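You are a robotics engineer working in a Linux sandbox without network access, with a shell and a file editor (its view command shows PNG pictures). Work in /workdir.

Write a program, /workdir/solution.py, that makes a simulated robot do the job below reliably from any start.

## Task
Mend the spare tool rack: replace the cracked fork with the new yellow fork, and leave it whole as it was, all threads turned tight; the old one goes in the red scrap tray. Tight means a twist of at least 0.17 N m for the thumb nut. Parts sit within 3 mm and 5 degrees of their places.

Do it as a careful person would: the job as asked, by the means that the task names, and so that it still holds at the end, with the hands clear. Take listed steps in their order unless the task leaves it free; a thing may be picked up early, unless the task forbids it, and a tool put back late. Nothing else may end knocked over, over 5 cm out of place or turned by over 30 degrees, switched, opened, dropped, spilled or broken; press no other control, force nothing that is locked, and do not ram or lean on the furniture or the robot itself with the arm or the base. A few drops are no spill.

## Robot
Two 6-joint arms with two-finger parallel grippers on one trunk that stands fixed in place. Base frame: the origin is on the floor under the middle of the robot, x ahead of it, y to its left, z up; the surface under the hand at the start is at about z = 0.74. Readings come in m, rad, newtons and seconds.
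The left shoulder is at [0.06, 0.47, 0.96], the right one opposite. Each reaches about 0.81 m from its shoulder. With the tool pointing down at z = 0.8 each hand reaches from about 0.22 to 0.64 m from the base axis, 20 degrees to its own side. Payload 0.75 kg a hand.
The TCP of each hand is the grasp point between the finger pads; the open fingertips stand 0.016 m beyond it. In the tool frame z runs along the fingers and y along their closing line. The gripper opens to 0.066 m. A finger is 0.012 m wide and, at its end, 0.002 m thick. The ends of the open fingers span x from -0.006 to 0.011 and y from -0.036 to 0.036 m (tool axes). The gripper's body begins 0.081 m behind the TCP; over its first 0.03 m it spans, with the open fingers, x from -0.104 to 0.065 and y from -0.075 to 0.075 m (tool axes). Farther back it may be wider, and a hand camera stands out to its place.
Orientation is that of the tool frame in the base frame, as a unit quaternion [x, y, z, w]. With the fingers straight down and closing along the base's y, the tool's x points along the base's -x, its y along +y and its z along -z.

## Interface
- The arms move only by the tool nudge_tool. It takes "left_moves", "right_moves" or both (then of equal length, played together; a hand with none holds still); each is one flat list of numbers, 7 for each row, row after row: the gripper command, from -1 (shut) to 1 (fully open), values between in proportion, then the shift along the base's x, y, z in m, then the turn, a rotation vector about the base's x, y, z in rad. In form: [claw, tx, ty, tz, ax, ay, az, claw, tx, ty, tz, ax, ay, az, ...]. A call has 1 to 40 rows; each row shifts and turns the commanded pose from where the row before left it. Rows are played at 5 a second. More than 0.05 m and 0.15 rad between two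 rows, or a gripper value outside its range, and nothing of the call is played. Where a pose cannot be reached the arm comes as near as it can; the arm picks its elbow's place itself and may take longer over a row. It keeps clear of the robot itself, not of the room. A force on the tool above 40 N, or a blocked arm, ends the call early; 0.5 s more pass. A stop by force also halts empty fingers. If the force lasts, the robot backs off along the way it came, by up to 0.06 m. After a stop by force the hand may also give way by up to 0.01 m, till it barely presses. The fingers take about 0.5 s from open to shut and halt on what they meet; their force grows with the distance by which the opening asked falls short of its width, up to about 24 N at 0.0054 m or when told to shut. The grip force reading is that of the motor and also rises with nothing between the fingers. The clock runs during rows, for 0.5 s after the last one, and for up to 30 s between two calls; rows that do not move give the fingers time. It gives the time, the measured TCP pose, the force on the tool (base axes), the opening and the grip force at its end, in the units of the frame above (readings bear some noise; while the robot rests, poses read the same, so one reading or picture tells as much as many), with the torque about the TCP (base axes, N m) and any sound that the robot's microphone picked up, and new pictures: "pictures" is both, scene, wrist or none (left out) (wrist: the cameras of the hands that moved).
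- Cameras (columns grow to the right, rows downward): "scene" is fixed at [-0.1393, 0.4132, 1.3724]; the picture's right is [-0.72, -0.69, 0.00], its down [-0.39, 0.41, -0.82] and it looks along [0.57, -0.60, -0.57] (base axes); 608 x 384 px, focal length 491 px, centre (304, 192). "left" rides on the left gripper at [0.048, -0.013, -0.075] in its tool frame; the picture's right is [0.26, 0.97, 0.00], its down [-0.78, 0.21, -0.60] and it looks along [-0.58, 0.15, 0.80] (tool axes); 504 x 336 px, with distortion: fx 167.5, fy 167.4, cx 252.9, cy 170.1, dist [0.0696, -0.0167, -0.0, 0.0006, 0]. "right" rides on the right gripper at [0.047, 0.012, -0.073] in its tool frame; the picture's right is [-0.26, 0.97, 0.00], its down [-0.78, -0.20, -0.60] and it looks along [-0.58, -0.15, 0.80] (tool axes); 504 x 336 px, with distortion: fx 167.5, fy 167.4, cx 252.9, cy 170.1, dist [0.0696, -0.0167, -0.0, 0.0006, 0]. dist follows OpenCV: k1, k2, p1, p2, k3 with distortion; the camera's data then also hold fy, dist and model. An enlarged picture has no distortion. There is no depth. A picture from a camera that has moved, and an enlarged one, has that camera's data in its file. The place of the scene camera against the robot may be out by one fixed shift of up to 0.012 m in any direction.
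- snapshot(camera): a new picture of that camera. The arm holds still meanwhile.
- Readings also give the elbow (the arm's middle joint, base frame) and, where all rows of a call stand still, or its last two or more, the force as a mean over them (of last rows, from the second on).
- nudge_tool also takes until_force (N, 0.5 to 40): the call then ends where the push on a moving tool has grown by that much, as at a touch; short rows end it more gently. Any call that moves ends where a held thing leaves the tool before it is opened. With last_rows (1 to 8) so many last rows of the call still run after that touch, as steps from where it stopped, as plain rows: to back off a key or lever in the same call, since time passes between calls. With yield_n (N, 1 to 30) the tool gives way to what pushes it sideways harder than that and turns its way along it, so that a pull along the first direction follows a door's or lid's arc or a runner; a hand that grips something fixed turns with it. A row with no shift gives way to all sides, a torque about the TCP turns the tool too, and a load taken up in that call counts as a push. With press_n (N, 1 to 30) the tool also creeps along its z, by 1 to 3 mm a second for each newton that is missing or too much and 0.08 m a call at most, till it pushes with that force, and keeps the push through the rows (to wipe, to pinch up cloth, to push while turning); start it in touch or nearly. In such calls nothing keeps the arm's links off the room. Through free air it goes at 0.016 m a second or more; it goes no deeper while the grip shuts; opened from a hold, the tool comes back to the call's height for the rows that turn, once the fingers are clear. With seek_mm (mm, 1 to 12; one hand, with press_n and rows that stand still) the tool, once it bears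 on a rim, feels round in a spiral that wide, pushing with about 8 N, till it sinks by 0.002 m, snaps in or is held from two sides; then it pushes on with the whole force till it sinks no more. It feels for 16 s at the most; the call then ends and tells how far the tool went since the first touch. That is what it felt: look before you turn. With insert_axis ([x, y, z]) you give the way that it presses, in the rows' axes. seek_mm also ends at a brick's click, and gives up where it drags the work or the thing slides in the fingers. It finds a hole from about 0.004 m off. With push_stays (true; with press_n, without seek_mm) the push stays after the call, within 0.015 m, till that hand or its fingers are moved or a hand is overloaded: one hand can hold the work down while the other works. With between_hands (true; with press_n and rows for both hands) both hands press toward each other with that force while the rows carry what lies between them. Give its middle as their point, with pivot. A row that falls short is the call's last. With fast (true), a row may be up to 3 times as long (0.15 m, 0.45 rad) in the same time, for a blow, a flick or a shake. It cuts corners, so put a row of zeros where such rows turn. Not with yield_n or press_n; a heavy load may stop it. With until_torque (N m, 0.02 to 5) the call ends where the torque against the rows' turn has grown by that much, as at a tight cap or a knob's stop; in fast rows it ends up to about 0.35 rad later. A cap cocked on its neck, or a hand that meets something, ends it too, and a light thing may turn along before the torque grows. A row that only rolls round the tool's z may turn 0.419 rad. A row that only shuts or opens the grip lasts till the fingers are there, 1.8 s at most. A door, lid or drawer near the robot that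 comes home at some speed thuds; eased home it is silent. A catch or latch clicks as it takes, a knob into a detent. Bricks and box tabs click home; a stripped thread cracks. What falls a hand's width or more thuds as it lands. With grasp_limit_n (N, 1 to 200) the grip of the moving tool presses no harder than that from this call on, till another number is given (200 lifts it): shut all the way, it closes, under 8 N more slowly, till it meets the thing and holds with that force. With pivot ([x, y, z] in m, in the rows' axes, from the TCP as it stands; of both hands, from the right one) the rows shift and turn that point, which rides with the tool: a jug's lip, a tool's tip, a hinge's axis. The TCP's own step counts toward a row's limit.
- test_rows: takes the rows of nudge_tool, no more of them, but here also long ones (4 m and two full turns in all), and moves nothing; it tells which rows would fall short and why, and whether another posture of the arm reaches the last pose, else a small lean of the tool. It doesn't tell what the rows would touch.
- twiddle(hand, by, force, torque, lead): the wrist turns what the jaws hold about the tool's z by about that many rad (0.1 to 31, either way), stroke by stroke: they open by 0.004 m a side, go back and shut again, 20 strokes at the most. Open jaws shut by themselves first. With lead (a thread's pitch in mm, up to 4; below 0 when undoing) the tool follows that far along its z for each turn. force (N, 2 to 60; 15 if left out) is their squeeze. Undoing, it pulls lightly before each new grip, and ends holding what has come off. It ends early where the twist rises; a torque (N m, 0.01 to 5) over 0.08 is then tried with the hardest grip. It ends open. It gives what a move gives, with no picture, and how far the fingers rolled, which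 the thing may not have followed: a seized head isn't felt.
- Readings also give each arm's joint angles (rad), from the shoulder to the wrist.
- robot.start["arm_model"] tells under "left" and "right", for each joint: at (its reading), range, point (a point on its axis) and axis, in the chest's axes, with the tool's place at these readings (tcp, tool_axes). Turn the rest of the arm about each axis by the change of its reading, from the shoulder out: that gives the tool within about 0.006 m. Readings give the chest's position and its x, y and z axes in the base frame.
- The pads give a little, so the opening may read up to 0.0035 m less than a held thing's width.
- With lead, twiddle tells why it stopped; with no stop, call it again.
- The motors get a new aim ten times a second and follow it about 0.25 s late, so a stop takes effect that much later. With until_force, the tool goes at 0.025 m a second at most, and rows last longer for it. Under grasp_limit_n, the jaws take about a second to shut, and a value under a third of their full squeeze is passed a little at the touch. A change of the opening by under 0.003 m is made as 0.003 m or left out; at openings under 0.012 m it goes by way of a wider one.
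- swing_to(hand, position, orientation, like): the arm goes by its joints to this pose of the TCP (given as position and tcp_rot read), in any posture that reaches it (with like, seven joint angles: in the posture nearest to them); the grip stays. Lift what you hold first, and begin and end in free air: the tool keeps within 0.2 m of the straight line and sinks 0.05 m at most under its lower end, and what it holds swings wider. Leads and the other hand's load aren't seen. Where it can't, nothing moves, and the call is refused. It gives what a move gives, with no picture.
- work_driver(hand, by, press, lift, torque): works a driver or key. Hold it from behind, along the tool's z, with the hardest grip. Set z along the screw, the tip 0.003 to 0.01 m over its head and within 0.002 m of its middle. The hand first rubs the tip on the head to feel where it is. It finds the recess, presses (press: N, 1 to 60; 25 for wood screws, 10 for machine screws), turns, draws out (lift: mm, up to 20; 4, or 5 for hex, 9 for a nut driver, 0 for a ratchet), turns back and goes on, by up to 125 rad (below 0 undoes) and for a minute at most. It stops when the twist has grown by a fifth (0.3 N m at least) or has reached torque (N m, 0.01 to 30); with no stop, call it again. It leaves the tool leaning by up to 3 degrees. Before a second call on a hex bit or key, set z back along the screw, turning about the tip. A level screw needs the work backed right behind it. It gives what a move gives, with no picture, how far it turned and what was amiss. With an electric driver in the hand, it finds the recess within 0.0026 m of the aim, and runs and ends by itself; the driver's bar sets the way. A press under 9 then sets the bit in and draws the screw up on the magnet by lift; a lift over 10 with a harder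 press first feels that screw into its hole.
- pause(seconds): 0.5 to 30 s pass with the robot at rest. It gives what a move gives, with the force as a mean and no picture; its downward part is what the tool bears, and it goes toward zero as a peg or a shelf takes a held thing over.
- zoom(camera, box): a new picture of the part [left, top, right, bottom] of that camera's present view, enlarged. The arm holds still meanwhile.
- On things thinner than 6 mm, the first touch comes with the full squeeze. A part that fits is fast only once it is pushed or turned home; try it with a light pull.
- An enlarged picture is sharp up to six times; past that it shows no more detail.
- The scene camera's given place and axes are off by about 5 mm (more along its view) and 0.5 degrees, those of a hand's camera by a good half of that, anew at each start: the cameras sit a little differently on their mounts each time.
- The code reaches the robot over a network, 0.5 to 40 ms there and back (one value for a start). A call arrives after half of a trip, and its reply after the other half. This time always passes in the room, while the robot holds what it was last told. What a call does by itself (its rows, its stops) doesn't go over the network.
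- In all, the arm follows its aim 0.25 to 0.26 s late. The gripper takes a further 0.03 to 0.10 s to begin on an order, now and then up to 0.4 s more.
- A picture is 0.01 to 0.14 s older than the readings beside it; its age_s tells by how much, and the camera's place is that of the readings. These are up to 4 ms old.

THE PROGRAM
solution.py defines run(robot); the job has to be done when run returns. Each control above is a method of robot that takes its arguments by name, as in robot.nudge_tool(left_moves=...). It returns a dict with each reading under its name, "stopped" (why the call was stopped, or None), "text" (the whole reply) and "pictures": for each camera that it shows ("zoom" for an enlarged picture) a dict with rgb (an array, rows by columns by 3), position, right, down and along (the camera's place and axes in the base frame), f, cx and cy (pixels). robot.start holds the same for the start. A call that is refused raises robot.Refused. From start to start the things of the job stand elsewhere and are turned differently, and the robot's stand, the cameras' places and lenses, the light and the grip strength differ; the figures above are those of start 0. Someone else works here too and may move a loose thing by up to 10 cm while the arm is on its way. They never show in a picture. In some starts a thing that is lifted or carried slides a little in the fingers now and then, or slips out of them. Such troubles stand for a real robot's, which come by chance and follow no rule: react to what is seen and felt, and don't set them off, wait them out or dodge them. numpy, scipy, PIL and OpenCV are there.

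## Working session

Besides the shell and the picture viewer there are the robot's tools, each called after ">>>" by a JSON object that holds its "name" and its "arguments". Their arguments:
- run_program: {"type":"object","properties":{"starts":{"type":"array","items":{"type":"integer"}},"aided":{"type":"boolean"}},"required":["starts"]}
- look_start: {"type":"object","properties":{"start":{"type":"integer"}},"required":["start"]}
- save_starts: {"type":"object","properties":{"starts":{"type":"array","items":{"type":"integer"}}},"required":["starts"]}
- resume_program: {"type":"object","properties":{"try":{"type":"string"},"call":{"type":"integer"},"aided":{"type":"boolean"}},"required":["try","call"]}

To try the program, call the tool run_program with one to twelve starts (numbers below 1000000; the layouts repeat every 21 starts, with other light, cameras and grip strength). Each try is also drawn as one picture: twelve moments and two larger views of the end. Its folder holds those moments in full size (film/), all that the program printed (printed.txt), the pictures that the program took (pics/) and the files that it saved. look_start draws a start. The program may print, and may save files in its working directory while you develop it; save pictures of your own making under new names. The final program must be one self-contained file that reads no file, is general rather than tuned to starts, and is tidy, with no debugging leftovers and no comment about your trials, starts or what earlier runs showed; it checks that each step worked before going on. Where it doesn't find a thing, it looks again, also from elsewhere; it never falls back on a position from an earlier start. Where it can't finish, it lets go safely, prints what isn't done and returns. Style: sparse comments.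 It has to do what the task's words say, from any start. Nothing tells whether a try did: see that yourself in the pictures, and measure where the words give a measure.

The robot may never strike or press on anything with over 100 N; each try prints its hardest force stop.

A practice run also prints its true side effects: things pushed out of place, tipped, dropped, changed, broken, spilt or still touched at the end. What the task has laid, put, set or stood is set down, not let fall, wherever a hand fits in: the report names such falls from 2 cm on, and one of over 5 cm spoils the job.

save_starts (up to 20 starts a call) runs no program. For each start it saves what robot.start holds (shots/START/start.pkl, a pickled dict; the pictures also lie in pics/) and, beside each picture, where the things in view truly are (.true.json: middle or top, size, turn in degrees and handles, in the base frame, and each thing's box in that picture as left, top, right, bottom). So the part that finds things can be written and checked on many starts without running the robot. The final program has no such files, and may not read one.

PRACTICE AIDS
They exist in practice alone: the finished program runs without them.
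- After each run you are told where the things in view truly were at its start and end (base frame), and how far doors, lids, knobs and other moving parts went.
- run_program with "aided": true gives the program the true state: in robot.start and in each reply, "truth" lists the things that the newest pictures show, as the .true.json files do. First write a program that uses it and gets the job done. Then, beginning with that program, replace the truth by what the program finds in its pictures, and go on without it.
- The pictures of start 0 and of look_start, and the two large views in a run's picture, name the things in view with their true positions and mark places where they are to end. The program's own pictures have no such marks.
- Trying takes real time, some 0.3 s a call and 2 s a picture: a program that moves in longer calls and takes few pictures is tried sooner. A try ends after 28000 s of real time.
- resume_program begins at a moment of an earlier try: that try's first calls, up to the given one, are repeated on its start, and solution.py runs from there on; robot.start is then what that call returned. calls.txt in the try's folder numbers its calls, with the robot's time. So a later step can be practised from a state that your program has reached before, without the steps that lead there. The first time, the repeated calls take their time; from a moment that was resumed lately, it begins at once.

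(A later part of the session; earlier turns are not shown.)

>>> {"name": "look_start", "arguments": {"start": 20}}

```text
time_s: 0.0
left_position: [0.4086, 0.2448, 1.0114]
left_tcp_rot: [0.001, 1.0, 0.004, -0.004]
left_ft_force: [0.4, -1.0, -1.3]
left_torque: [0.0, 0.02, -0.01]
left_width: 0.0659
left_grasp_force: 0.2
left_joint angles: [0.574, 0.204, 0.0, 1.47, -0.002, 1.482, 0.572]
left_elbow: [0.16, 0.4049, 1.2421]
right_position: [0.2803, -0.0731, 1.0671]
right_tcp_rot: [-0.001, 1.0, -0.006, -0.004]
right_ft_force: [0.1, 0.6, 1.2]
right_torque: [0.0, 0.02, 0.0]
right_width: 0.0659
right_grasp_force: 0.0
right_joint angles: [1.063, 0.356, 0.0, 1.059, 0.002, 1.74, 1.061]
right_elbow: [0.138, -0.3299, 1.2199]
chest position: [-0.0001, 0.0002, 0.96]
chest axes: [[1.0, 0.0, 0.0], [0.0, 1.0, 0.0], [0.0, 0.0, 1.0]]
pictures: runs/002_start20/pics/000_scene.png, runs/002_start20/pics/000_right.png, runs/002_start20/pics/000_left.png
```

View /workdir/pics/m1.png

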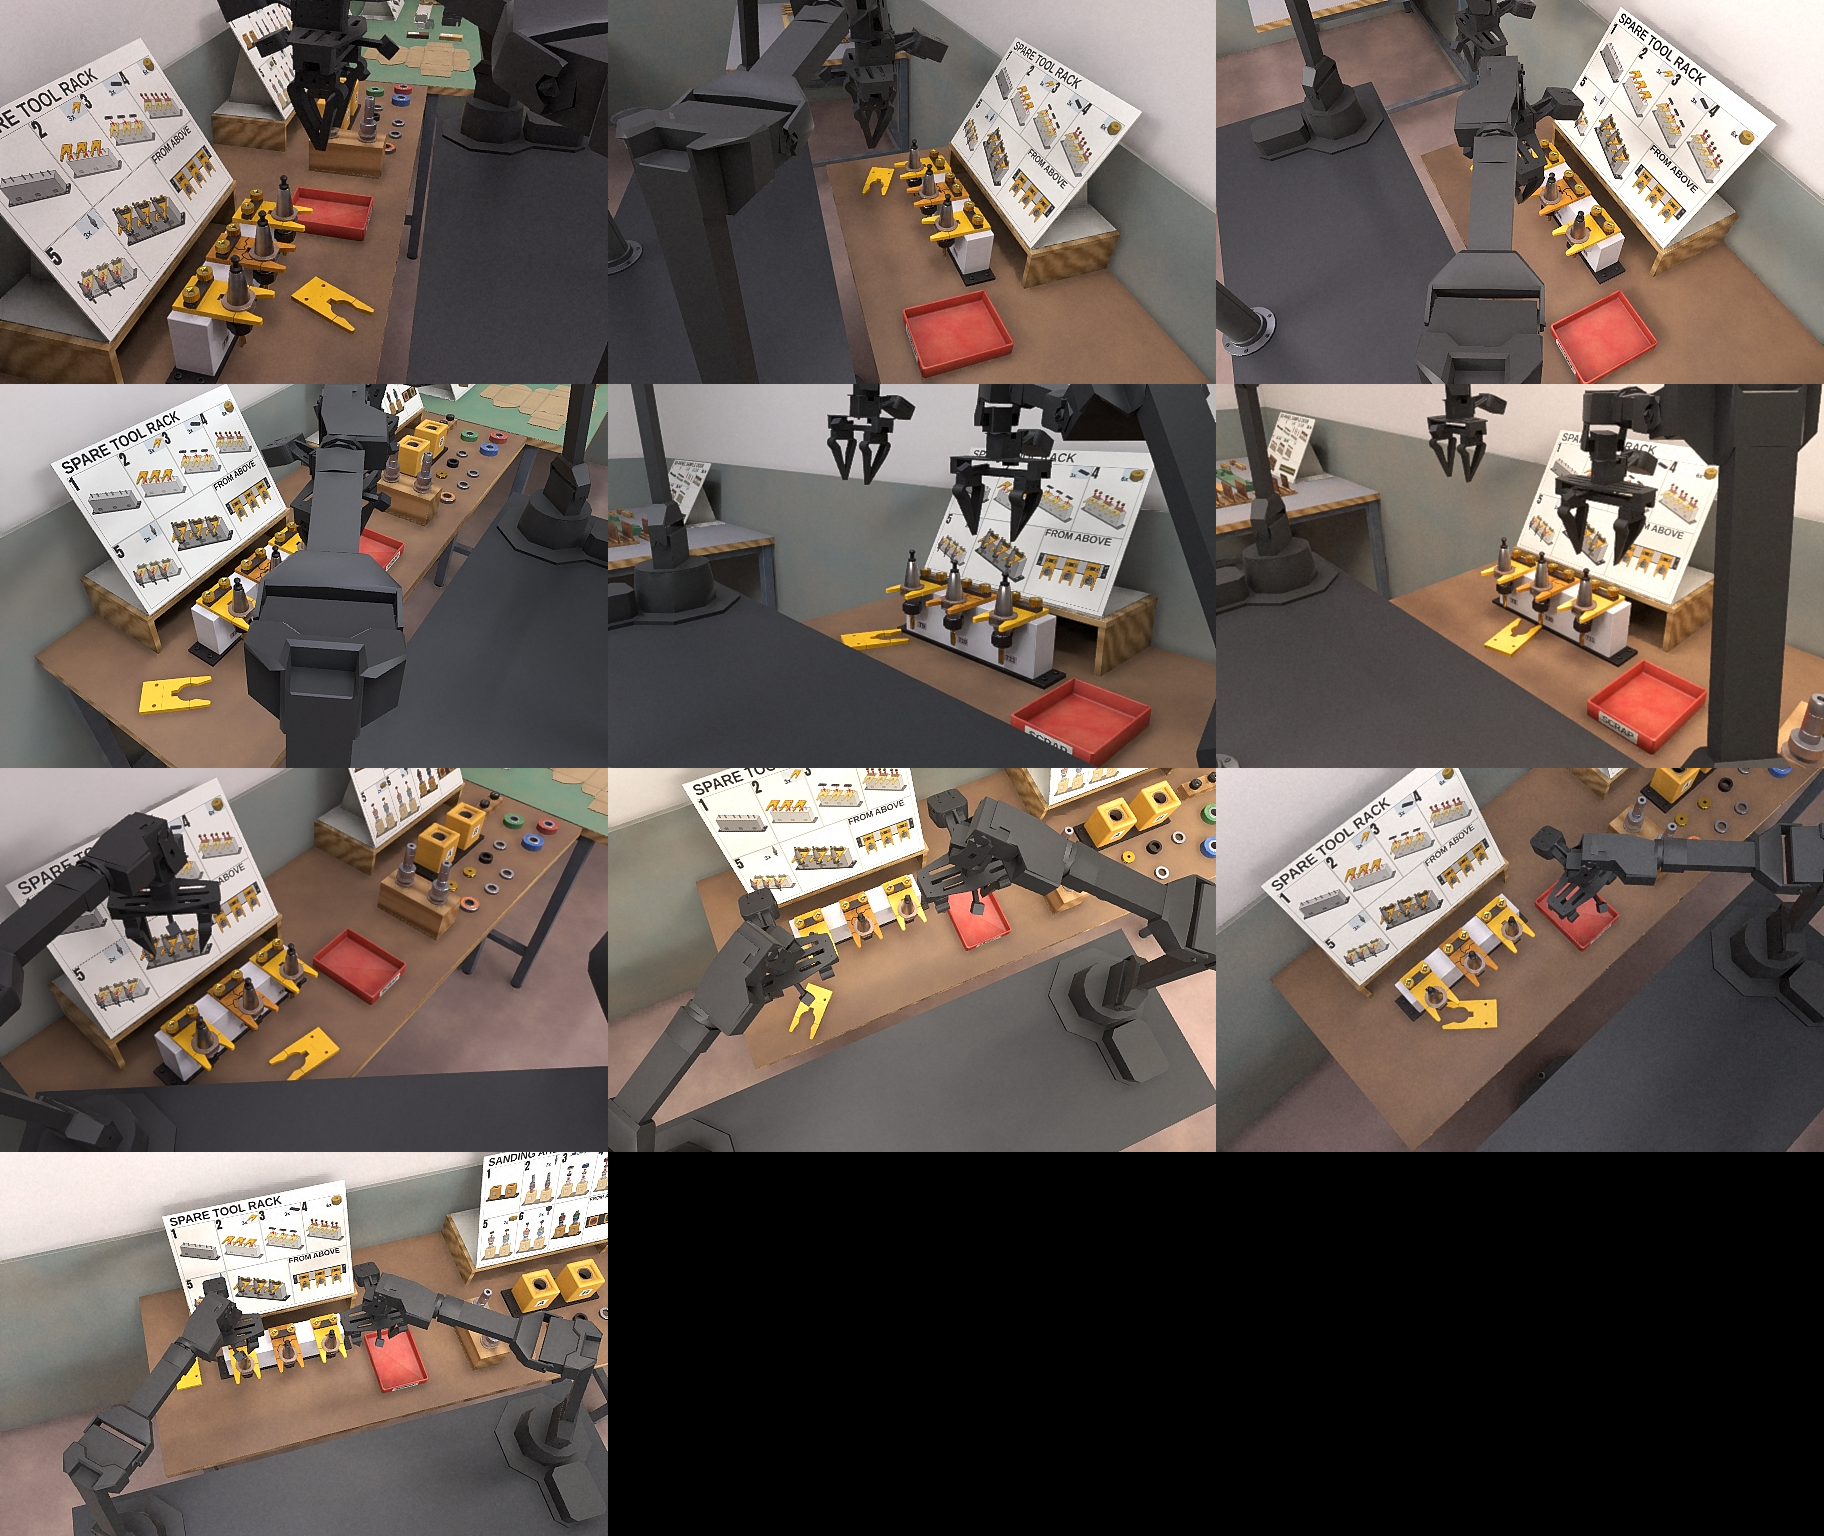

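View /workdir/runs/002_start20/pics/000_scene.png

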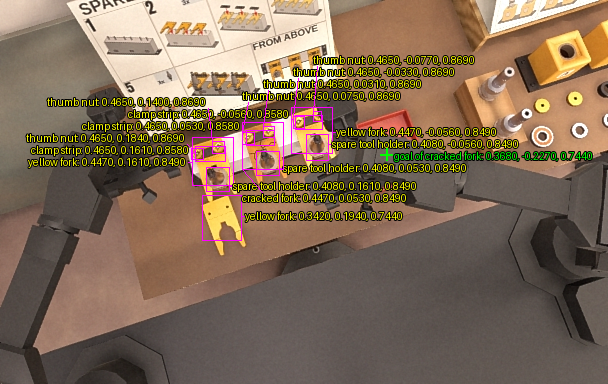

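```bash
cd /workdir
cat > solution.py <<'E'
import numpy as np
from scipy.spatial.transform import Rotation as Rot

def run(robot):
    S=robot.start
    st={'r':S}
    def pose(h): 
        r=st['r']; return np.array(r[h+'_position']), Rot.from_quat(r[h+'_tcp_rot'])
    def move(h,p,R,g=1,pics='none',step=0.03):
        p0,R0=pose(h)
        d=np.array(p)-p0; a=(R*R0.inv()).as_rotvec()
        n=int(max(1,np.ceil(max(np.linalg.norm(d)/step,np.linalg.norm(a)/0.12))))
        rows=([g,*(d/n),*(a/n)]*n)
        r=robot.nudge_tool(**{h+'_moves':[float(x) for x in rows]},pictures=pics)
        st['r']=r
        p1,R1=pose(h)
        print(h,'aim',np.round(p,4),'err',np.round(1000*(p1-p),1),np.round(np.degrees((R1*R.inv()).as_rotvec()),2),r['stopped'],r[h+'_ft_force'],r[h+'_torque'],r['time_s'])
        return r
    D=Rot.from_quat([0,1,0,0])
    r=robot.zoom(camera='scene',box=[130,150,310,290]); print(r['text']); print({k:(v if k!='rgb' else v.shape) for k,v in r['pictures']['zoom'].items()})
    robot.zoom(camera='scene',box=[185,165,285,250])
    robot.zoom(camera='scene',box=[180,280,280,355])
    move('right',[0.33,-0.25,1.03],D)
    r=move('left',[0.40,0.003,0.98],D); print(r['text'])
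    for i in range(3): move('left',[0.40,0.003,0.98],D)
    r=robot.nudge_tool(left_moves=[1,0,0,0,0,0,0]*2,pictures='both'); print(r['text']); st['r']=r
    r=robot.zoom(camera='left',box=[170,100,340,213]);print({k:(v if k!='rgb' else v.shape) for k,v in r['pictures']['zoom'].items()})
    r=robot.zoom(camera='left',box=[0,0,504,336]);print({k:(v if k!='rgb' else v.shape) for k,v in r['pictures']['zoom'].items()})
    r=robot.zoom(camera='left',box=[200,100,300,200]);print({k:(v if k!='rgb' else v.shape) for k,v in r['pictures']['zoom'].items()})
    for d in [0.001,0.001,0.001,0.002,0.002,-0.001,-0.001,-0.002,-0.002,0.005,-0.005]:
        r=robot.nudge_tool(left_moves=[1,d,0,0,0,0,0],pictures='none'); print(d,r['left_position'],r['left_tcp_rot'],r['left_ft_force']); st['r']=r
    for d in [0.001,0.001,0.001,0.002,0.002,-0.001,-0.001,-0.002,-0.002,0.005,-0.005]:
        r=robot.nudge_tool(left_moves=[1,0,d,0,0,0,0],pictures='none'); print(d,r['left_position'],r['left_tcp_rot'],r['left_ft_force']); st['r']=r
    for d in [0.001,0.001,0.001,0.002,0.002,-0.001,-0.001,-0.002,-0.002,0.005,-0.005]:
        r=robot.nudge_tool(left_moves=[1,0,0,d,0,0,0],pictures='none'); print(d,r['left_position'],r['left_tcp_rot'],r['left_ft_force']); st['r']=r
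    move('left',[0.30,0.003,0.98],D)
    move('left',[0.32,0.003,0.86],D,pics='both')
    r=robot.zoom(camera='left',box=[150,100,350,300])
    print(r.keys())
E
```

```text
(no output)
```

>>> {"name": "run_program", "arguments": {"starts": [0], "aided": true}}

```text
start 0: the program ran to its end; ended at 33 s after 48 calls; force stops 0; side effects: none; picture: runs/003_start0/film.png
truly, at the start (base frame, m): yellow fork middle [0.447, 0.111, 0.849], turned 90.0 degrees; clamp strip middle [0.465, 0.111, 0.858], turned -90.0 degrees; spare tool holder middle [0.408, 0.111, 0.849], turned -90.0 degrees; yellow fork middle [0.34, 0.101, 0.744], turned 54.0 degrees; clamp strip middle [0.465, 0.003, 0.858], turned -90.0 degrees; spare tool holder middle [0.408, 0.003, 0.849], turned -90.0 degrees; yellow fork middle [0.447, -0.106, 0.849], turned 90.0 degrees; clamp strip middle [0.465, -0.106, 0.858], turned -90.0 degrees; spare tool holder middle [0.408, -0.106, 0.849], turned -90.0 degrees; thumb nut middle [0.465, 0.134, 0.869], turned -90.0 degrees; thumb nut middle [0.465, 0.09, 0.869], turned -90.0 degrees; thumb nut middle [0.465, 0.025, 0.869], turned -90.0 degrees; thumb nut middle [0.465, -0.019, 0.869], turned -90.0 degrees; thumb nut middle [0.465, -0.083, 0.869], turned -90.0 degrees; thumb nut middle [0.465, -0.127, 0.869], turned -90.0 degrees; cracked fork middle [0.447, 0.003, 0.849], turned 90.0 degrees
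truly, at the end (base frame, m): yellow fork middle [0.447, 0.111, 0.849], turned 90.0 degrees; clamp strip middle [0.465, 0.111, 0.858], turned -90.0 degrees; spare tool holder middle [0.408, 0.111, 0.849], turned -90.0 degrees; yellow fork middle [0.34, 0.101, 0.744], turned 54.0 degrees; clamp strip middle [0.465, 0.003, 0.858], turned -90.0 degrees; spare tool holder middle [0.408, 0.003, 0.849], turned -90.0 degrees; yellow fork middle [0.447, -0.106, 0.849], turned 90.0 degrees; spare tool holder middle [0.408, -0.106, 0.849], turned -90.0 degrees; thumb nut middle [0.465, 0.134, 0.869], turned -90.0 degrees; thumb nut middle [0.465, 0.09, 0.869], turned -90.0 degrees; thumb nut middle [0.465, 0.025, 0.869], turned -90.0 degrees; thumb nut middle [0.465, -0.019, 0.869], turned -90.0 degrees; cracked fork middle [0.447, 0.003, 0.849], turned 90.0 degrees; red scrap tray top [0.368, -0.277, 0.744], turned -90.0 degrees; right sprung finger middle [0.387, 0.028, 0.849], turned to -0.0 degrees (shut 0.0, open 16.0); left sprung finger middle [0.387, -0.022, 0.849], turned to -0.0 degrees (shut 0.0, open 16.0)
truly, parts that move: right sprung finger turns from 0 (shut) to 16 (open) degrees: -0 at the start, -0 to -0 on the way, -0 at the end; left sprung finger turns from 0 (shut) to 16 (open) degrees: -0 at the start, -0 to -0 on the way, -0 at the end
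] [0.0, 1.0, -0.003, 0.001] [-1.1, 1.5, 2.0]
-0.001 [0.3953, 0.0155, 0.9812] [0.0, 1.0, -0.002, 0.001] [-0.4, 1.5, 2.3]
-0.001 [0.3949, 0.0165, 0.9663] [0.0, 1.0, 0.009, -0.008] [6.9, -8.2, 0.9]
-0.002 [0.3941, 0.0171, 0.9587] [0.0, 1.0, 0.014, -0.011] [14.2, -17.9, 2.7]
-0.002 [0.3922, 0.0168, 0.9582] [0.0, 1.0, 0.014, -0.011] [14.4, -19.4, 1.9]
0.005 [0.3941, 0.0155, 0.9809] [0.0, 1.0, -0.003, 0.001] [-8.4, 11.2, -2.1]
-0.005 [0.3927, 0.0164, 0.9582] [0.0, 1.0, 0.015, -0.011] [14.1, -17.9, 2.2]
0.001 [0.3923, 0.0168, 0.9593] [0.0, 1.0, 0.014, -0.011] [14.2, -18.9, 2.7]
0.001 [0.3918, 0.0175, 0.9591] [0.0, 1.0, 0.014, -0.011] [14.8, -20.2, 2.4]
0.001 [0.391, 0.0183, 0.9585] [0.0, 1.0, 0.014, -0.011] [15.9, -22.0, 3.5]
0.002 [0.39, 0.0198, 0.959] [0.0, 1.0, 0.014, -0.011] [15.7, -22.6, 3.8]
0.002 [0.3894, 0.0216, 0.9596] [0.0, 1.0, 0.014, -0.011] [16.6, -23.5, 3.3]
-0.001 [0.3897, 0.0217, 0.9622] [0.0, 1.0, 0.012, -0.01] [-3.0, 3.0, -5.9]
-0.001 [0.3903, 0.0209, 0.9657] [0.0, 1.0, 0.009, -0.008] [-4.5, 5.1, -5.1]
-0.002 [0.3909, 0.0198, 0.977] [0.0, 1.0, 0.001, -0.002] [-8.2, 11.6, -4.7]
-0.002 [0.3919, 0.0187, 0.981] [0.0, 1.0, -0.003, 0.001] [-12.7, 17.7, -5.7]
0.005 [0.3902, 0.0209, 0.9586] [0.0, 1.0, 0.014, -0.011] [16.1, -22.1, 4.6]
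-0.005 [0.3922, 0.0182, 0.9812] [0.0, 1.0, -0.003, 0.001] [-12.6, 17.9, -5.8]
0.001 [0.3923, 0.018, 0.981] [0.0, 1.0, -0.003, 0.001] [-12.1, 16.7, -5.1]
0.001 [0.3917, 0.0179, 0.983] [0.0, 1.0, -0.003, 0.001] [-11.5, 16.6, -5.4]
0.001 [0.392, 0.0176, 0.9839] [0.0, 1.0, -0.003, 0.001] [-10.6, 16.2, -5.3]
0.002 [0.3915, 0.018, 0.9854] [0.0, 1.0, -0.003, 0.001] [-11.3, 15.0, -4.0]
0.002 [0.3916, 0.0177, 0.9875] [0.0, 1.0, -0.003, 0.001] [-10.2, 14.3, -3.5]
-0.001 [0.3916, 0.0174, 0.9831] [0.0, 1.0, 0.001, -0.002] [4.4, -5.8, 3.0]
-0.001 [0.3919, 0.017, 0.9843] [0.0, 1.0, -0.001, 0.0] [-8.8, 11.7, -3.6]
-0.002 [0.3919, 0.0169, 0.9706] [0.0, 1.0, 0.008, -0.006] [8.7, -13.2, 3.6]
-0.002 [0.3919, 0.0169, 0.9702] [0.0, 1.0, 0.008, -0.007] [2.2, -2.5, 0.3]
0.005 [0.3914, 0.0176, 0.9857] [0.0, 1.0, -0.001, 0.0] [-8.5, 12.2, -3.2]
-0.005 [0.3917, 0.0174, 0.9613] [0.0, 1.0, 0.013, -0.01] [14.0, -18.6, 2.0]
left aim [0.3   0.003 0.98 ] err [ 2.2 -0.8  2.8] [ 0.34 -0.23  0.11] None [10.6, -20.3, 3.5] [0.21, 0.2, -0.03] 31.8
left aim [0.32  0.003 0.86 ] err [-3.5  1.1 22.5] [-2.29 -1.6   0.  ] None [0.0, -1.4, 3.4] [0.27, 0.02, 0.0] 33.3
dict_keys(['stopped', 'text', '1.70 times; it has an f, cx and cy of its own', 'truth', 'pictures'])
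```

```bash
cd /workdir; ls runs/003_start0 runs/003_start0/pics; head -c 5000 runs/003_start0/printed.txt; head -20 runs/003_start0/calls.txt
```

```text
runs/003_start0:
calls.txt
film
film.png
pics
printed.txt
solution.py

runs/003_start0/pics:
000_left.json
000_left.png
000_right.json
000_right.png
000_scene.json
000_scene.png
001_zoom.json
001_zoom.png
002_zoom.json
002_zoom.png
003_zoom.json
003_zoom.png
010_left.json
010_left.png
010_scene.json
010_scene.png
011_zoom.json
011_zoom.png
012_zoom.json
012_zoom.png
013_zoom.json
013_zoom.png
052_left.json
052_left.png
052_scene.json
052_scene.png
053_zoom.json
053_zoom.png
2.74 times; it has an f, cx and cy of its own
{'position': array([-0.1393,  0.4132,  1.3724]), 'right': array([-0.7234, -0.6905,  0.    ]), 'down': array([-0.3919,  0.4105, -0.8234]), 'along': array([ 0.5685, -0.5956, -0.5675]), 'f': 1347.7, 'cx': 534.4, 'cy': 115.2, 'age_s': 0.11, 'rgb': (384, 608, 3)}
right aim [ 0.33 -0.25  1.03] err [ 1.6  3.2 -1.7] [-0.57  0.69 -0.11] None [9.7, 8.7, 3.6] [-0.2, 0.22, -0.03] 1.4
left aim [0.4   0.003 0.98 ] err [-4.8 12.6  3.2] [-0.46 -0.11 -0.11] None [-3.3, 4.5, 0.1] [-0.25, -0.14, -0.04] 3.4
time_s: 3.4
left_position: [0.3952, 0.0156, 0.9832]
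left_tcp_rot: [0.001, 1.0, -0.004, 0.001]
left_ft_force: [-3.3, 4.5, 0.1]
left_torque: [-0.25, -0.14, -0.04]
left_width: 0.0659
left_grasp_force: 0.1
left_joint angles: [0.935, 0.979, 0.0, 0.232, 0.003, 1.923, 0.934]
left_elbow: [0.228, 0.243, 1.0779]
left hand out of reach, approached as far as the arm can: row 7 (row 7: the arm is stretched; short by 0.011 m and 0.0 rad)
right_position: [0.3316, -0.2479, 1.0277]
right_tcp_rot: [0.002, 1.0, -0.005, -0.006]
right_ft_force: [9.0, 7.6, 2.9]
right_torque: [-0.22, 0.18, -0.03]
right_width: 0.0659
right_grasp_force: 0.1
right_joint angles: [0.686, -0.012, 0.0, 1.693, 0.0, 1.477, 0.688]
right_elbow: [0.1032, -0.435, 1.2611]
left joints allow a turn about the tool's z of: [3.84, -2.094]
chest position: [-0.0001, -0.0001, 0.9598]
chest axes: [[1.0, 0.0, 0.0], [0.0, 1.0, 0.0], [0.0, 0.0, 1.0]]
left aim [0.4   0.003 0.98 ] err [-5.1 12.7  1.7] [-0.34  0.   -0.11] None [-4.1, 5.3, 0.3] [-0.23, -0.15, 0.0] 4.1
left aim [0.4   0.003 0.98 ] err [-5.1 12.6  1.7] [-0.34 -0.11 -0.11] None [-4.6, 5.9, -0.5] [-0.26, -0.13, -0.03] 4.8
left aim [0.4   0.003 0.98 ] err [-5.5 12.2  1.7] [-0.34 -0.11 -0.11] None [-1.5, 3.4, 2.0] [0.05, 0.06, -0.05] 5.5
time_s: 6.4
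left_position: [0.3945, 0.015, 0.9818]
left_tcp_rot: [0.001, 1.0, -0.003, 0.001]
left_ft_force: [-1.5, 2.6, 1.9]
left_mean force: [-1.66, 2.98, 1.98]
left_torque: [0.01, 0.08, -0.03]
left_width: 0.0659
left_grasp_force: 0.1
left_joint angles: [0.935, 0.984, 0.0, 0.229, 0.003, 1.925, 0.935]
left_elbow: [0.2281, 0.2419, 1.0761]
right_position: [0.3313, -0.2482, 1.0277]
right_tcp_rot: [0.002, 1.0, -0.005, -0.006]
right_ft_force: [8.6, 6.7, 1.6]
right_mean force: [7.79, 7.13, 2.2]
right_torque: [-0.15, 0.15, -0.03]
right_width: 0.0659
right_grasp_force: 0.0
right_joint angles: [0.686, -0.014, 0.0, 1.695, 0.0, 1.477, 0.688]
right_elbow: [0.1032, -0.435, 1.2611]
left joints allow a turn about the tool's z of: [3.84, -2.094]
chest position: [-0.0001, -0.0001, 0.9598]
chest axes: [[1.0, 0.0, 0.0], [0.0, 1.0, 0.0], [0.0, 0.0, 1.0]]
{'position': array([0.3472, 0.0028, 1.0567]), 'right': array([-0.2546,  0.967 , -0.0051]), 'down': array([0.7761, 0.2074, 0.5956]), 'along': array([ 0.577 ,  0.1476, -0.8033]), 'f': 495.5, 'cx': 246.2, 'cy': 205.2, 'age_s': 0.107, 'rgb': (332, 504, 3)}
{'position': array([0.3472, 0.0028, 1.0567]), 'right': array([-0.2546,  0.967 , -0.0051]), 'down': array([0.7761, 0.2074, 0.5956]), 'along': array([ 0.577 ,  0.1476, -0.8033]), 'f': 173.4, 'cx': 253.7, 'cy': 167.7, 'age_s': 0.117, 'rgb': (332, 504, 3)}
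{'position': array([0.3472, 0.0028, 1.0567]), 'right': array([-0.2546,  0.967 , -0.0051]), 'down': array([0.7761, 0.2074, 0.5956]), 'along': array([ 0.577 ,  0.1476, -0.8033]), 'f': 560.0, 'cx': 261.5, 'cy': 231.9, 'age_s': 0.104, 'rgb': (332, 504, 3)}
0.001 [0.3945, 0.0149, 0.9817] [0.001, 1.0, -0.003, 0.001] [-2.1, 2.1, 2.1]
0.001 [0.3945, 0.0149, 0.9816] [0.001, 1.0, -0.003, 0.001] [-0.7, 2.0, 2.3]
0.001 [0.3946, 0.0149, 0.9815] [0.001, 1.0, -0.003, 0.001] [-1.5, 1.1, 2.0]
0.002 [0.395, 0.0152, 0.9814] [0.0, 1.0, -0.003, 0.001] [-1.4, 1.1, 1.8]
0.002 [0.395, 0.0153, 0.9813] [0.0, 1.0, -0.003, 0.001] [-1.1, 1.5, 2.0]
-0.001 [0.3953, 0.0155, 0.9812] [0.0, 1.0, -0.002, 0.001] [-0.4, 1.5, 2.3]
-0.001 [0.3949, 0.0165, 0.9663] [0.0, 1.0, 0.009, -0.008] [6.9, -8.2, 0.9]
-0.002 [0.3941, 0.0171, 0.9587] [0.0, 1.0, 0.014, -0.011] [14.2, -17.9, 2.7]
-0.002 [0.3922, 0.0168, 0.9582] [0.0, 1.0, 0.014, -0.011] [14.4, -19.4, 1.9]
0.005 [0.3941, 0.0155, 0.9809] [0.0, 1.0, -0.003, 0.001] [-8.4, 11.2, -2.1]
-0.005 [0.3927, 0.0164, 0.9582] [0.0, 1.0, 0.015, -0.011] [14.1, -17.9, 2.2]
0.001 [0.3923, 0.0168, 0.9593] [0.0, 1.0, 0.014, -0.011] [14.2, -18.9, 2.7]
0.001 [0.3918, 0.0175, 0.9591] [0.0, 1.0, 0.014, -0.011] [14.8, -20.2, 2.4]
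0.001 [0.391, 0.0183, 0.9585] [0.0, 1.0, 0.014, -0.011] [15.9, -22.0, 3.5]
0.002 [0.39, 0.0198, 0.959] [0.0, 1.0, 0.014, -0.011] [15.7, -22.6, 3.8]
0.002 [0.3894, 0.0216, 0.9596] [0.0, 1.0, 0.014, -0.011] [16.6, -23.5, 3.3]
-0.001 [0.3897, 0.0217, 0.9622] [0.0, 1.0, 0.012, -0.01] [-3.0, 3.0, -5.9]
-0.001 [0.3903, 0.0209, 0.9657] [0.0, 1.0, 0.009, -0.008] [-4.5, 5.1, -5.1]
-0.002 [0.3909, 0.0198, 0.977] [0.0, 1.0, 0.001, -0.002] [-8.2, 11.6, -4.7]
-0.002 [0.3919, 0.0187, 0.981] [0.0, 1.0, -0.003, 0.001] [-12.7, 17.7, -5.7]
0.005 [0.3902, 0.0209, 0.9586] [0.0, 1.0, 0.014, -0.011] [16.1, -22.1, 4.6]
-0.005 [0.3922, 0.1 0.1 s zoom
2 0.1 s zoom
3 0.1 s zoom
4 1.4 s nudge_tool
5 3.4 s nudge_tool
6 4.1 s nudge_tool
7 4.8 s nudge_tool
8 5.5 s nudge_tool
9 6.4 s nudge_tool
10 6.5 s zoom
11 6.5 s zoom
12 6.5 s zoom
13 7.2 s nudge_tool
14 7.9 s nudge_tool
15 8.6 s nudge_tool
16 9.3 s nudge_tool
17 10.1 s nudge_tool
18 10.8 s nudge_tool
19 11.7 s nudge_tool
20 12.4 s nudge_tool
```

```bash
cd /workdir; cat > mont.py <<'E'
import sys
from PIL import Image, ImageDraw
def mont(files,out,cols=3,scale=1.0):
    ims=[Image.open(f).convert('RGB') for f in files]
    ims=[i.resize((int(i.width*scale),int(i.height*scale)),Image.LANCZOS) for i in ims]
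    w=max(i.width for i in ims);h=max(i.height for i in ims)
    W=Image.new('RGB',(w*min(cols,len(ims)),h*((len(ims)+cols-1)//cols)))
    for k,i in enumerate(ims):
        ImageDraw.Draw(i).text((3,3),files[k].split('/')[-1],fill=(0,255,255))
        W.paste(i,((k%cols)*w,(k//cols)*h))
    W.save(out)
if __name__=='__main__':
    mont(sys.argv[4:],sys.argv[1],int(sys.argv[2]),float(sys.argv[3]))
E
P=runs/003_start0/pics; python3 mont.py pics/a.png 3 1 $P/001_zoom.png $P/002_zoom.png $P/003_zoom.png $P/010_left.png $P/011_zoom.png $P/013_zoom.png $P/052_left.png $P/053_zoom.png $P/052_scene.png
python3 -c "
import pickle
for s in range(20):
    d=pickle.load(open(f'shots/{s}/start.pkl','rb'))
    print(s,d['arm_model']['left']['point'][1],d['arm_model']['right']['point'][1],d['pictures']['left']['f'],d['pictures']['left']['cx'],d['pictures']['left']['cy'],d['pictures']['left']['dist'],d['pictures']['left']['rgb'].shape,d['pictures']['scene']['rgb'].shape)
"
```

```text
0 [0.06, 0.47, 0.0] [0.06, -0.47, 0.0] 167.5 252.9 170.1 [ 0.0696 -0.0167 -0.      0.0006  0.    ] (336, 504, 3) (384, 608, 3)
1 [0.06, 0.47, 0.0] [0.06, -0.47, 0.0] 167.5 252.9 170.1 [ 0.0696 -0.0167 -0.      0.0006  0.    ] (336, 504, 3) (384, 608, 3)
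2 [0.06, 0.47, 0.0] [0.06, -0.47, 0.0] 167.5 252.9 170.1 [ 0.0696 -0.0167 -0.      0.0006  0.    ] (336, 504, 3) (384, 608, 3)
3 [0.06, 0.47, 0.0] [0.06, -0.47, 0.0] 167.5 252.9 170.1 [ 0.0696 -0.0167 -0.      0.0006  0.    ] (336, 504, 3) (384, 608, 3)
4 [0.06, 0.47, 0.0] [0.06, -0.47, 0.0] 167.5 252.9 170.1 [ 0.0696 -0.0167 -0.      0.0006  0.    ] (336, 504, 3) (384, 608, 3)
5 [0.06, 0.47, 0.0] [0.06, -0.47, 0.0] 167.5 252.9 170.1 [ 0.0696 -0.0167 -0.      0.0006  0.    ] (336, 504, 3) (384, 608, 3)
6 [0.06, 0.47, 0.0] [0.06, -0.47, 0.0] 167.5 252.9 170.1 [ 0.0696 -0.0167 -0.      0.0006  0.    ] (336, 504, 3) (384, 608, 3)
7 [0.06, 0.47, 0.0] [0.06, -0.47, 0.0] 167.5 252.9 170.1 [ 0.0696 -0.0167 -0.      0.0006  0.    ] (336, 504, 3) (384, 608, 3)
8 [0.06, 0.47, 0.0] [0.06, -0.47, 0.0] 167.5 252.9 170.1 [ 0.0696 -0.0167 -0.      0.0006  0.    ] (336, 504, 3) (384, 608, 3)
9 [0.06, 0.47, 0.0] [0.06, -0.47, 0.0] 167.5 252.9 170.1 [ 0.0696 -0.0167 -0.      0.0006  0.    ] (336, 504, 3) (384, 608, 3)
10 [0.06, 0.47, 0.0] [0.06, -0.47, 0.0] 167.5 252.9 170.1 [ 0.0696 -0.0167 -0.      0.0006  0.    ] (336, 504, 3) (384, 608, 3)
11 [0.06, 0.47, 0.0] [0.06, -0.47, 0.0] 167.5 252.9 170.1 [ 0.0696 -0.0167 -0.      0.0006  0.    ] (336, 504, 3) (384, 608, 3)
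12 [0.06, 0.47, 0.0] [0.06, -0.47, 0.0] 167.5 252.9 170.1 [ 0.0696 -0.0167 -0.      0.0006  0.    ] (336, 504, 3) (384, 608, 3)
13 [0.06, 0.47, 0.0] [0.06, -0.47, 0.0] 167.5 252.9 170.1 [ 0.0696 -0.0167 -0.      0.0006  0.    ] (336, 504, 3) (384, 608, 3)
14 [0.06, 0.47, 0.0] [0.06, -0.47, 0.0] 167.5 252.9 170.1 [ 0.0696 -0.0167 -0.      0.0006  0.    ] (336, 504, 3) (384, 608, 3)
15 [0.06, 0.47, 0.0] [0.06, -0.47, 0.0] 167.5 252.9 170.1 [ 0.0696 -0.0167 -0.      0.0006  0.    ] (336, 504, 3) (384, 608, 3)
16 [0.06, 0.47, 0.0] [0.06, -0.47, 0.0] 167.5 252.9 170.1 [ 0.0696 -0.0167 -0.      0.0006  0.    ] (336, 504, 3) (384, 608, 3)
17 [0.06, 0.47, 0.0] [0.06, -0.47, 0.0] 167.5 252.9 170.1 [ 0.0696 -0.0167 -0.      0.0006  0.    ] (336, 504, 3) (384, 608, 3)
18 [0.06, 0.47, 0.0] [0.06, -0.47, 0.0] 167.5 252.9 170.1 [ 0.0696 -0.0167 -0.      0.0006  0.    ] (336, 504, 3) (384, 608, 3)
19 [0.06, 0.47, 0.0] [0.06, -0.47, 0.0] 167.5 252.9 170.1 [ 0.0696 -0.0167 -0.      0.0006  0.    ] (336, 504, 3) (384, 608, 3)
```

View /workdir/pics/a.png

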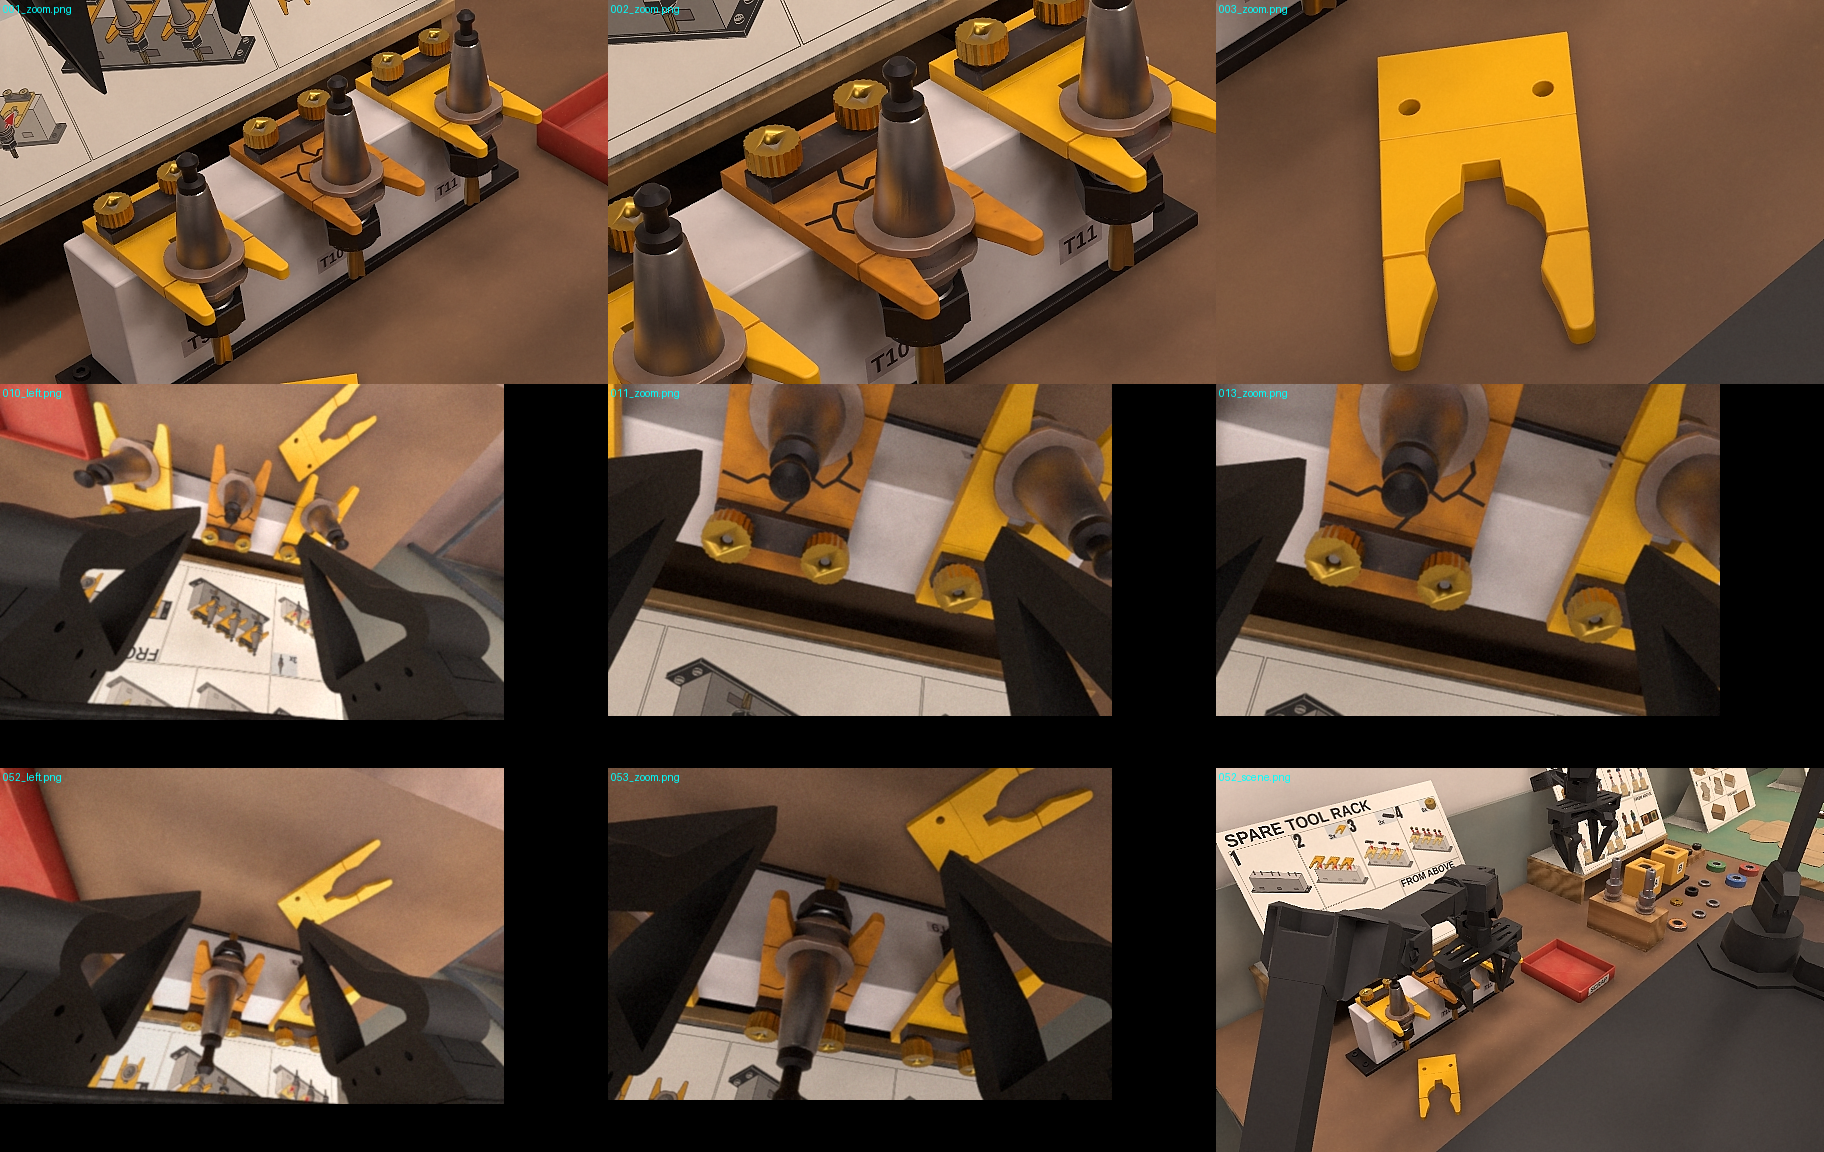

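```bash
cd /workdir; cat > solution.py <<'E'
import numpy as np
from scipy.spatial.transform import Rotation as Rot

def run(robot):
    S=robot.start
    c=S['pictures']['scene']
    def px(p):
        d=np.array(p)-c['position']; z=d@c['along']
        return c['cx']+c['f']*(d@c['right'])/z, c['cy']+c['f']*(d@c['down'])/z
    f=[t for t in S['truth'] if t['name']=='cracked fork'][0]['centre']
    f=np.array(f)
    def z(p,w=100):
        u,v=px(p); u=np.clip(u,w/2,608-w/2); v=np.clip(v,w*.315,384-w*.315)
        robot.zoom(camera='scene',box=[int(u-w/2),int(v-w*.315),int(u+w/2),int(v+w*.315)])
    robot.nudge_tool(left_moves=[1,-0.01,0.04,0.01,0,0,0]*5,right_moves=[1,-0.01,-0.04,0.01,0,0,0]*5,pictures='none')
    side=0.108*np.sign(c['position'][1]-f[1])
    z(f+[-0.04,side,0.035]); z(f+[-0.04,side,-0.035]); z(f+[0.02,side,0.02])
    z(f+[0.15,0.06,0.13],150); z(f+[0.15,-0.06,0.13],150);z(f+[0.0,0,0.0],300)
E
```

```text
(no output)
```

>>> {"name": "run_program", "arguments": {"starts": [10,14], "aided": true}}

```text
start 10: the program ran to its end; ended at 2 s after 7 calls; force stops 0; side effects: none; picture: runs/004_start10/film.png
truly, at the start (base frame, m): yellow fork middle [0.447, 0.212, 0.849], turned 90.0 degrees; clamp strip middle [0.465, 0.212, 0.858], turned -90.0 degrees; spare tool holder middle [0.408, 0.212, 0.849], turned -90.0 degrees; yellow fork middle [0.324, 0.063, 0.744], turned 64.0 degrees; clamp strip middle [0.465, 0.103, 0.858], turned -90.0 degrees; spare tool holder middle [0.408, 0.103, 0.849], turned -90.0 degrees; yellow fork middle [0.447, -0.005, 0.849], turned 90.0 degrees; clamp strip middle [0.465, -0.005, 0.858], turned -90.0 degrees; spare tool holder middle [0.408, -0.005, 0.849], turned -90.0 degrees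; thumb nut middle [0.465, 0.234, 0.869], turned -90.0 degrees; thumb nut middle [0.465, 0.19, 0.869], turned -90.0 degrees; thumb nut middle [0.465, 0.125, 0.869], turned -90.0 degrees; thumb nut middle [0.465, 0.081, 0.869], turned -90.0 degrees; thumb nut middle [0.465, 0.017, 0.869], turned -90.0 degrees; thumb nut middle [0.465, -0.027, 0.869], turned -90.0 degrees; cracked fork middle [0.447, 0.103, 0.849], turned 90.0 degrees
truly, at the end (base frame, m): yellow fork middle [0.447, 0.212, 0.849], turned 90.0 degrees; clamp strip middle [0.465, 0.212, 0.858], turned -90.0 degrees; spare tool holder middle [0.408, 0.212, 0.849], turned -90.0 degrees; yellow fork middle [0.324, 0.063, 0.744], turned 64.0 degrees; clamp strip middle [0.465, 0.103, 0.858], turned -90.0 degrees; spare tool holder middle [0.408, 0.103, 0.849], turned -90.0 degrees; yellow fork middle [0.447, -0.005, 0.849], turned 90.0 degrees; clamp strip middle [0.465, -0.005, 0.858], turned -90.0 degrees; spare tool holder middle [0.408, -0.005, 0.849], turned -90.0 degrees; thumb nut middle [0.465, 0.234, 0.869], turned -90.0 degrees; thumb nut middle [0.465, 0.19, 0.869], turned -90.0 degrees; thumb nut middle [0.465, 0.125, 0.869], turned -90.0 degrees; thumb nut middle [0.465, 0.081, 0.869], turned -90.0 degrees; thumb nut middle [0.465, 0.017, 0.869], turned -90.0 degrees; thumb nut middle [0.465, -0.027, 0.869], turned -90.0 degrees; cracked fork middle [0.447, 0.103, 0.849], turned 90.0 degrees

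start 14: the program ran to its end; ended at 2 s after 7 calls; force stops 0; side effects: none; picture: runs/004_start14/film.png
truly, at the start (base frame, m): yellow fork middle [0.447, 0.211, 0.849], turned 90.0 degrees; clamp strip middle [0.465, 0.211, 0.858], turned -90.0 degrees; spare tool holder middle [0.408, 0.211, 0.849], turned -90.0 degrees; yellow fork middle [0.341, 0.275, 0.744], turned -116.0 degrees; clamp strip middle [0.465, 0.103, 0.858], turned -90.0 degrees; spare tool holder middle [0.408, 0.103, 0.849], turned -90.0 degrees; yellow fork middle [0.447, -0.006, 0.849], turned 90.0 degrees; clamp strip middle [0.465, -0.006, 0.858], turned -90.0 degrees; spare tool holder middle [0.408, -0.006, 0.849], turned -90.0 degrees; thumb nut middle [0.465, 0.234, 0.869], turned -90.0 degrees; thumb nut middle [0.465, 0.19, 0.869], turned -90.0 degrees; thumb nut middle [0.465, 0.125, 0.869], turned -90.0 degrees; thumb nut middle [0.465, 0.081, 0.869], turned -90.0 degrees; thumb nut middle [0.465, 0.017, 0.869], turned -90.0 degrees; thumb nut middle [0.465, -0.027, 0.869], turned -90.0 degrees; cracked fork middle [0.447, 0.103, 0.849], turned 90.0 degrees
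truly, at the end (base frame, m): yellow fork middle [0.447, 0.211, 0.849], turned 90.0 degrees; clamp strip middle [0.465, 0.211, 0.858], turned -90.0 degrees; spare tool holder middle [0.408, 0.211, 0.849], turned -90.0 degrees; yellow fork middle [0.341, 0.275, 0.744], turned -116.0 degrees; clamp strip middle [0.465, 0.103, 0.858], turned -90.0 degrees; spare tool holder middle [0.408, 0.103, 0.849], turned -90.0 degrees; yellow fork middle [0.447, -0.006, 0.849], turned 90.0 degrees; clamp strip middle [0.465, -0.006, 0.858], turned -90.0 degrees; spare tool holder middle [0.408, -0.006, 0.849], turned -90.0 degrees; thumb nut middle [0.465, 0.234, 0.869], turned -90.0 degrees; thumb nut middle [0.465, 0.19, 0.869], turned -90.0 degrees; thumb nut middle [0.465, 0.125, 0.869], turned -90.0 degrees; thumb nut middle [0.465, 0.081, 0.869], turned -90.0 degrees; thumb nut middle [0.465, 0.017, 0.869], turned -90.0 degrees; thumb nut middle [0.465, -0.027, 0.869], turned -90.0 degrees; cracked fork middle [0.447, 0.103, 0.849], turned 90.0 degrees
```

```bash
cd /workdir; python3 mont.py pics/a.png 3 1 runs/004_start10/pics/*zoom.png runs/004_start14/pics/*zoom.png
```

```text
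(no output)
```

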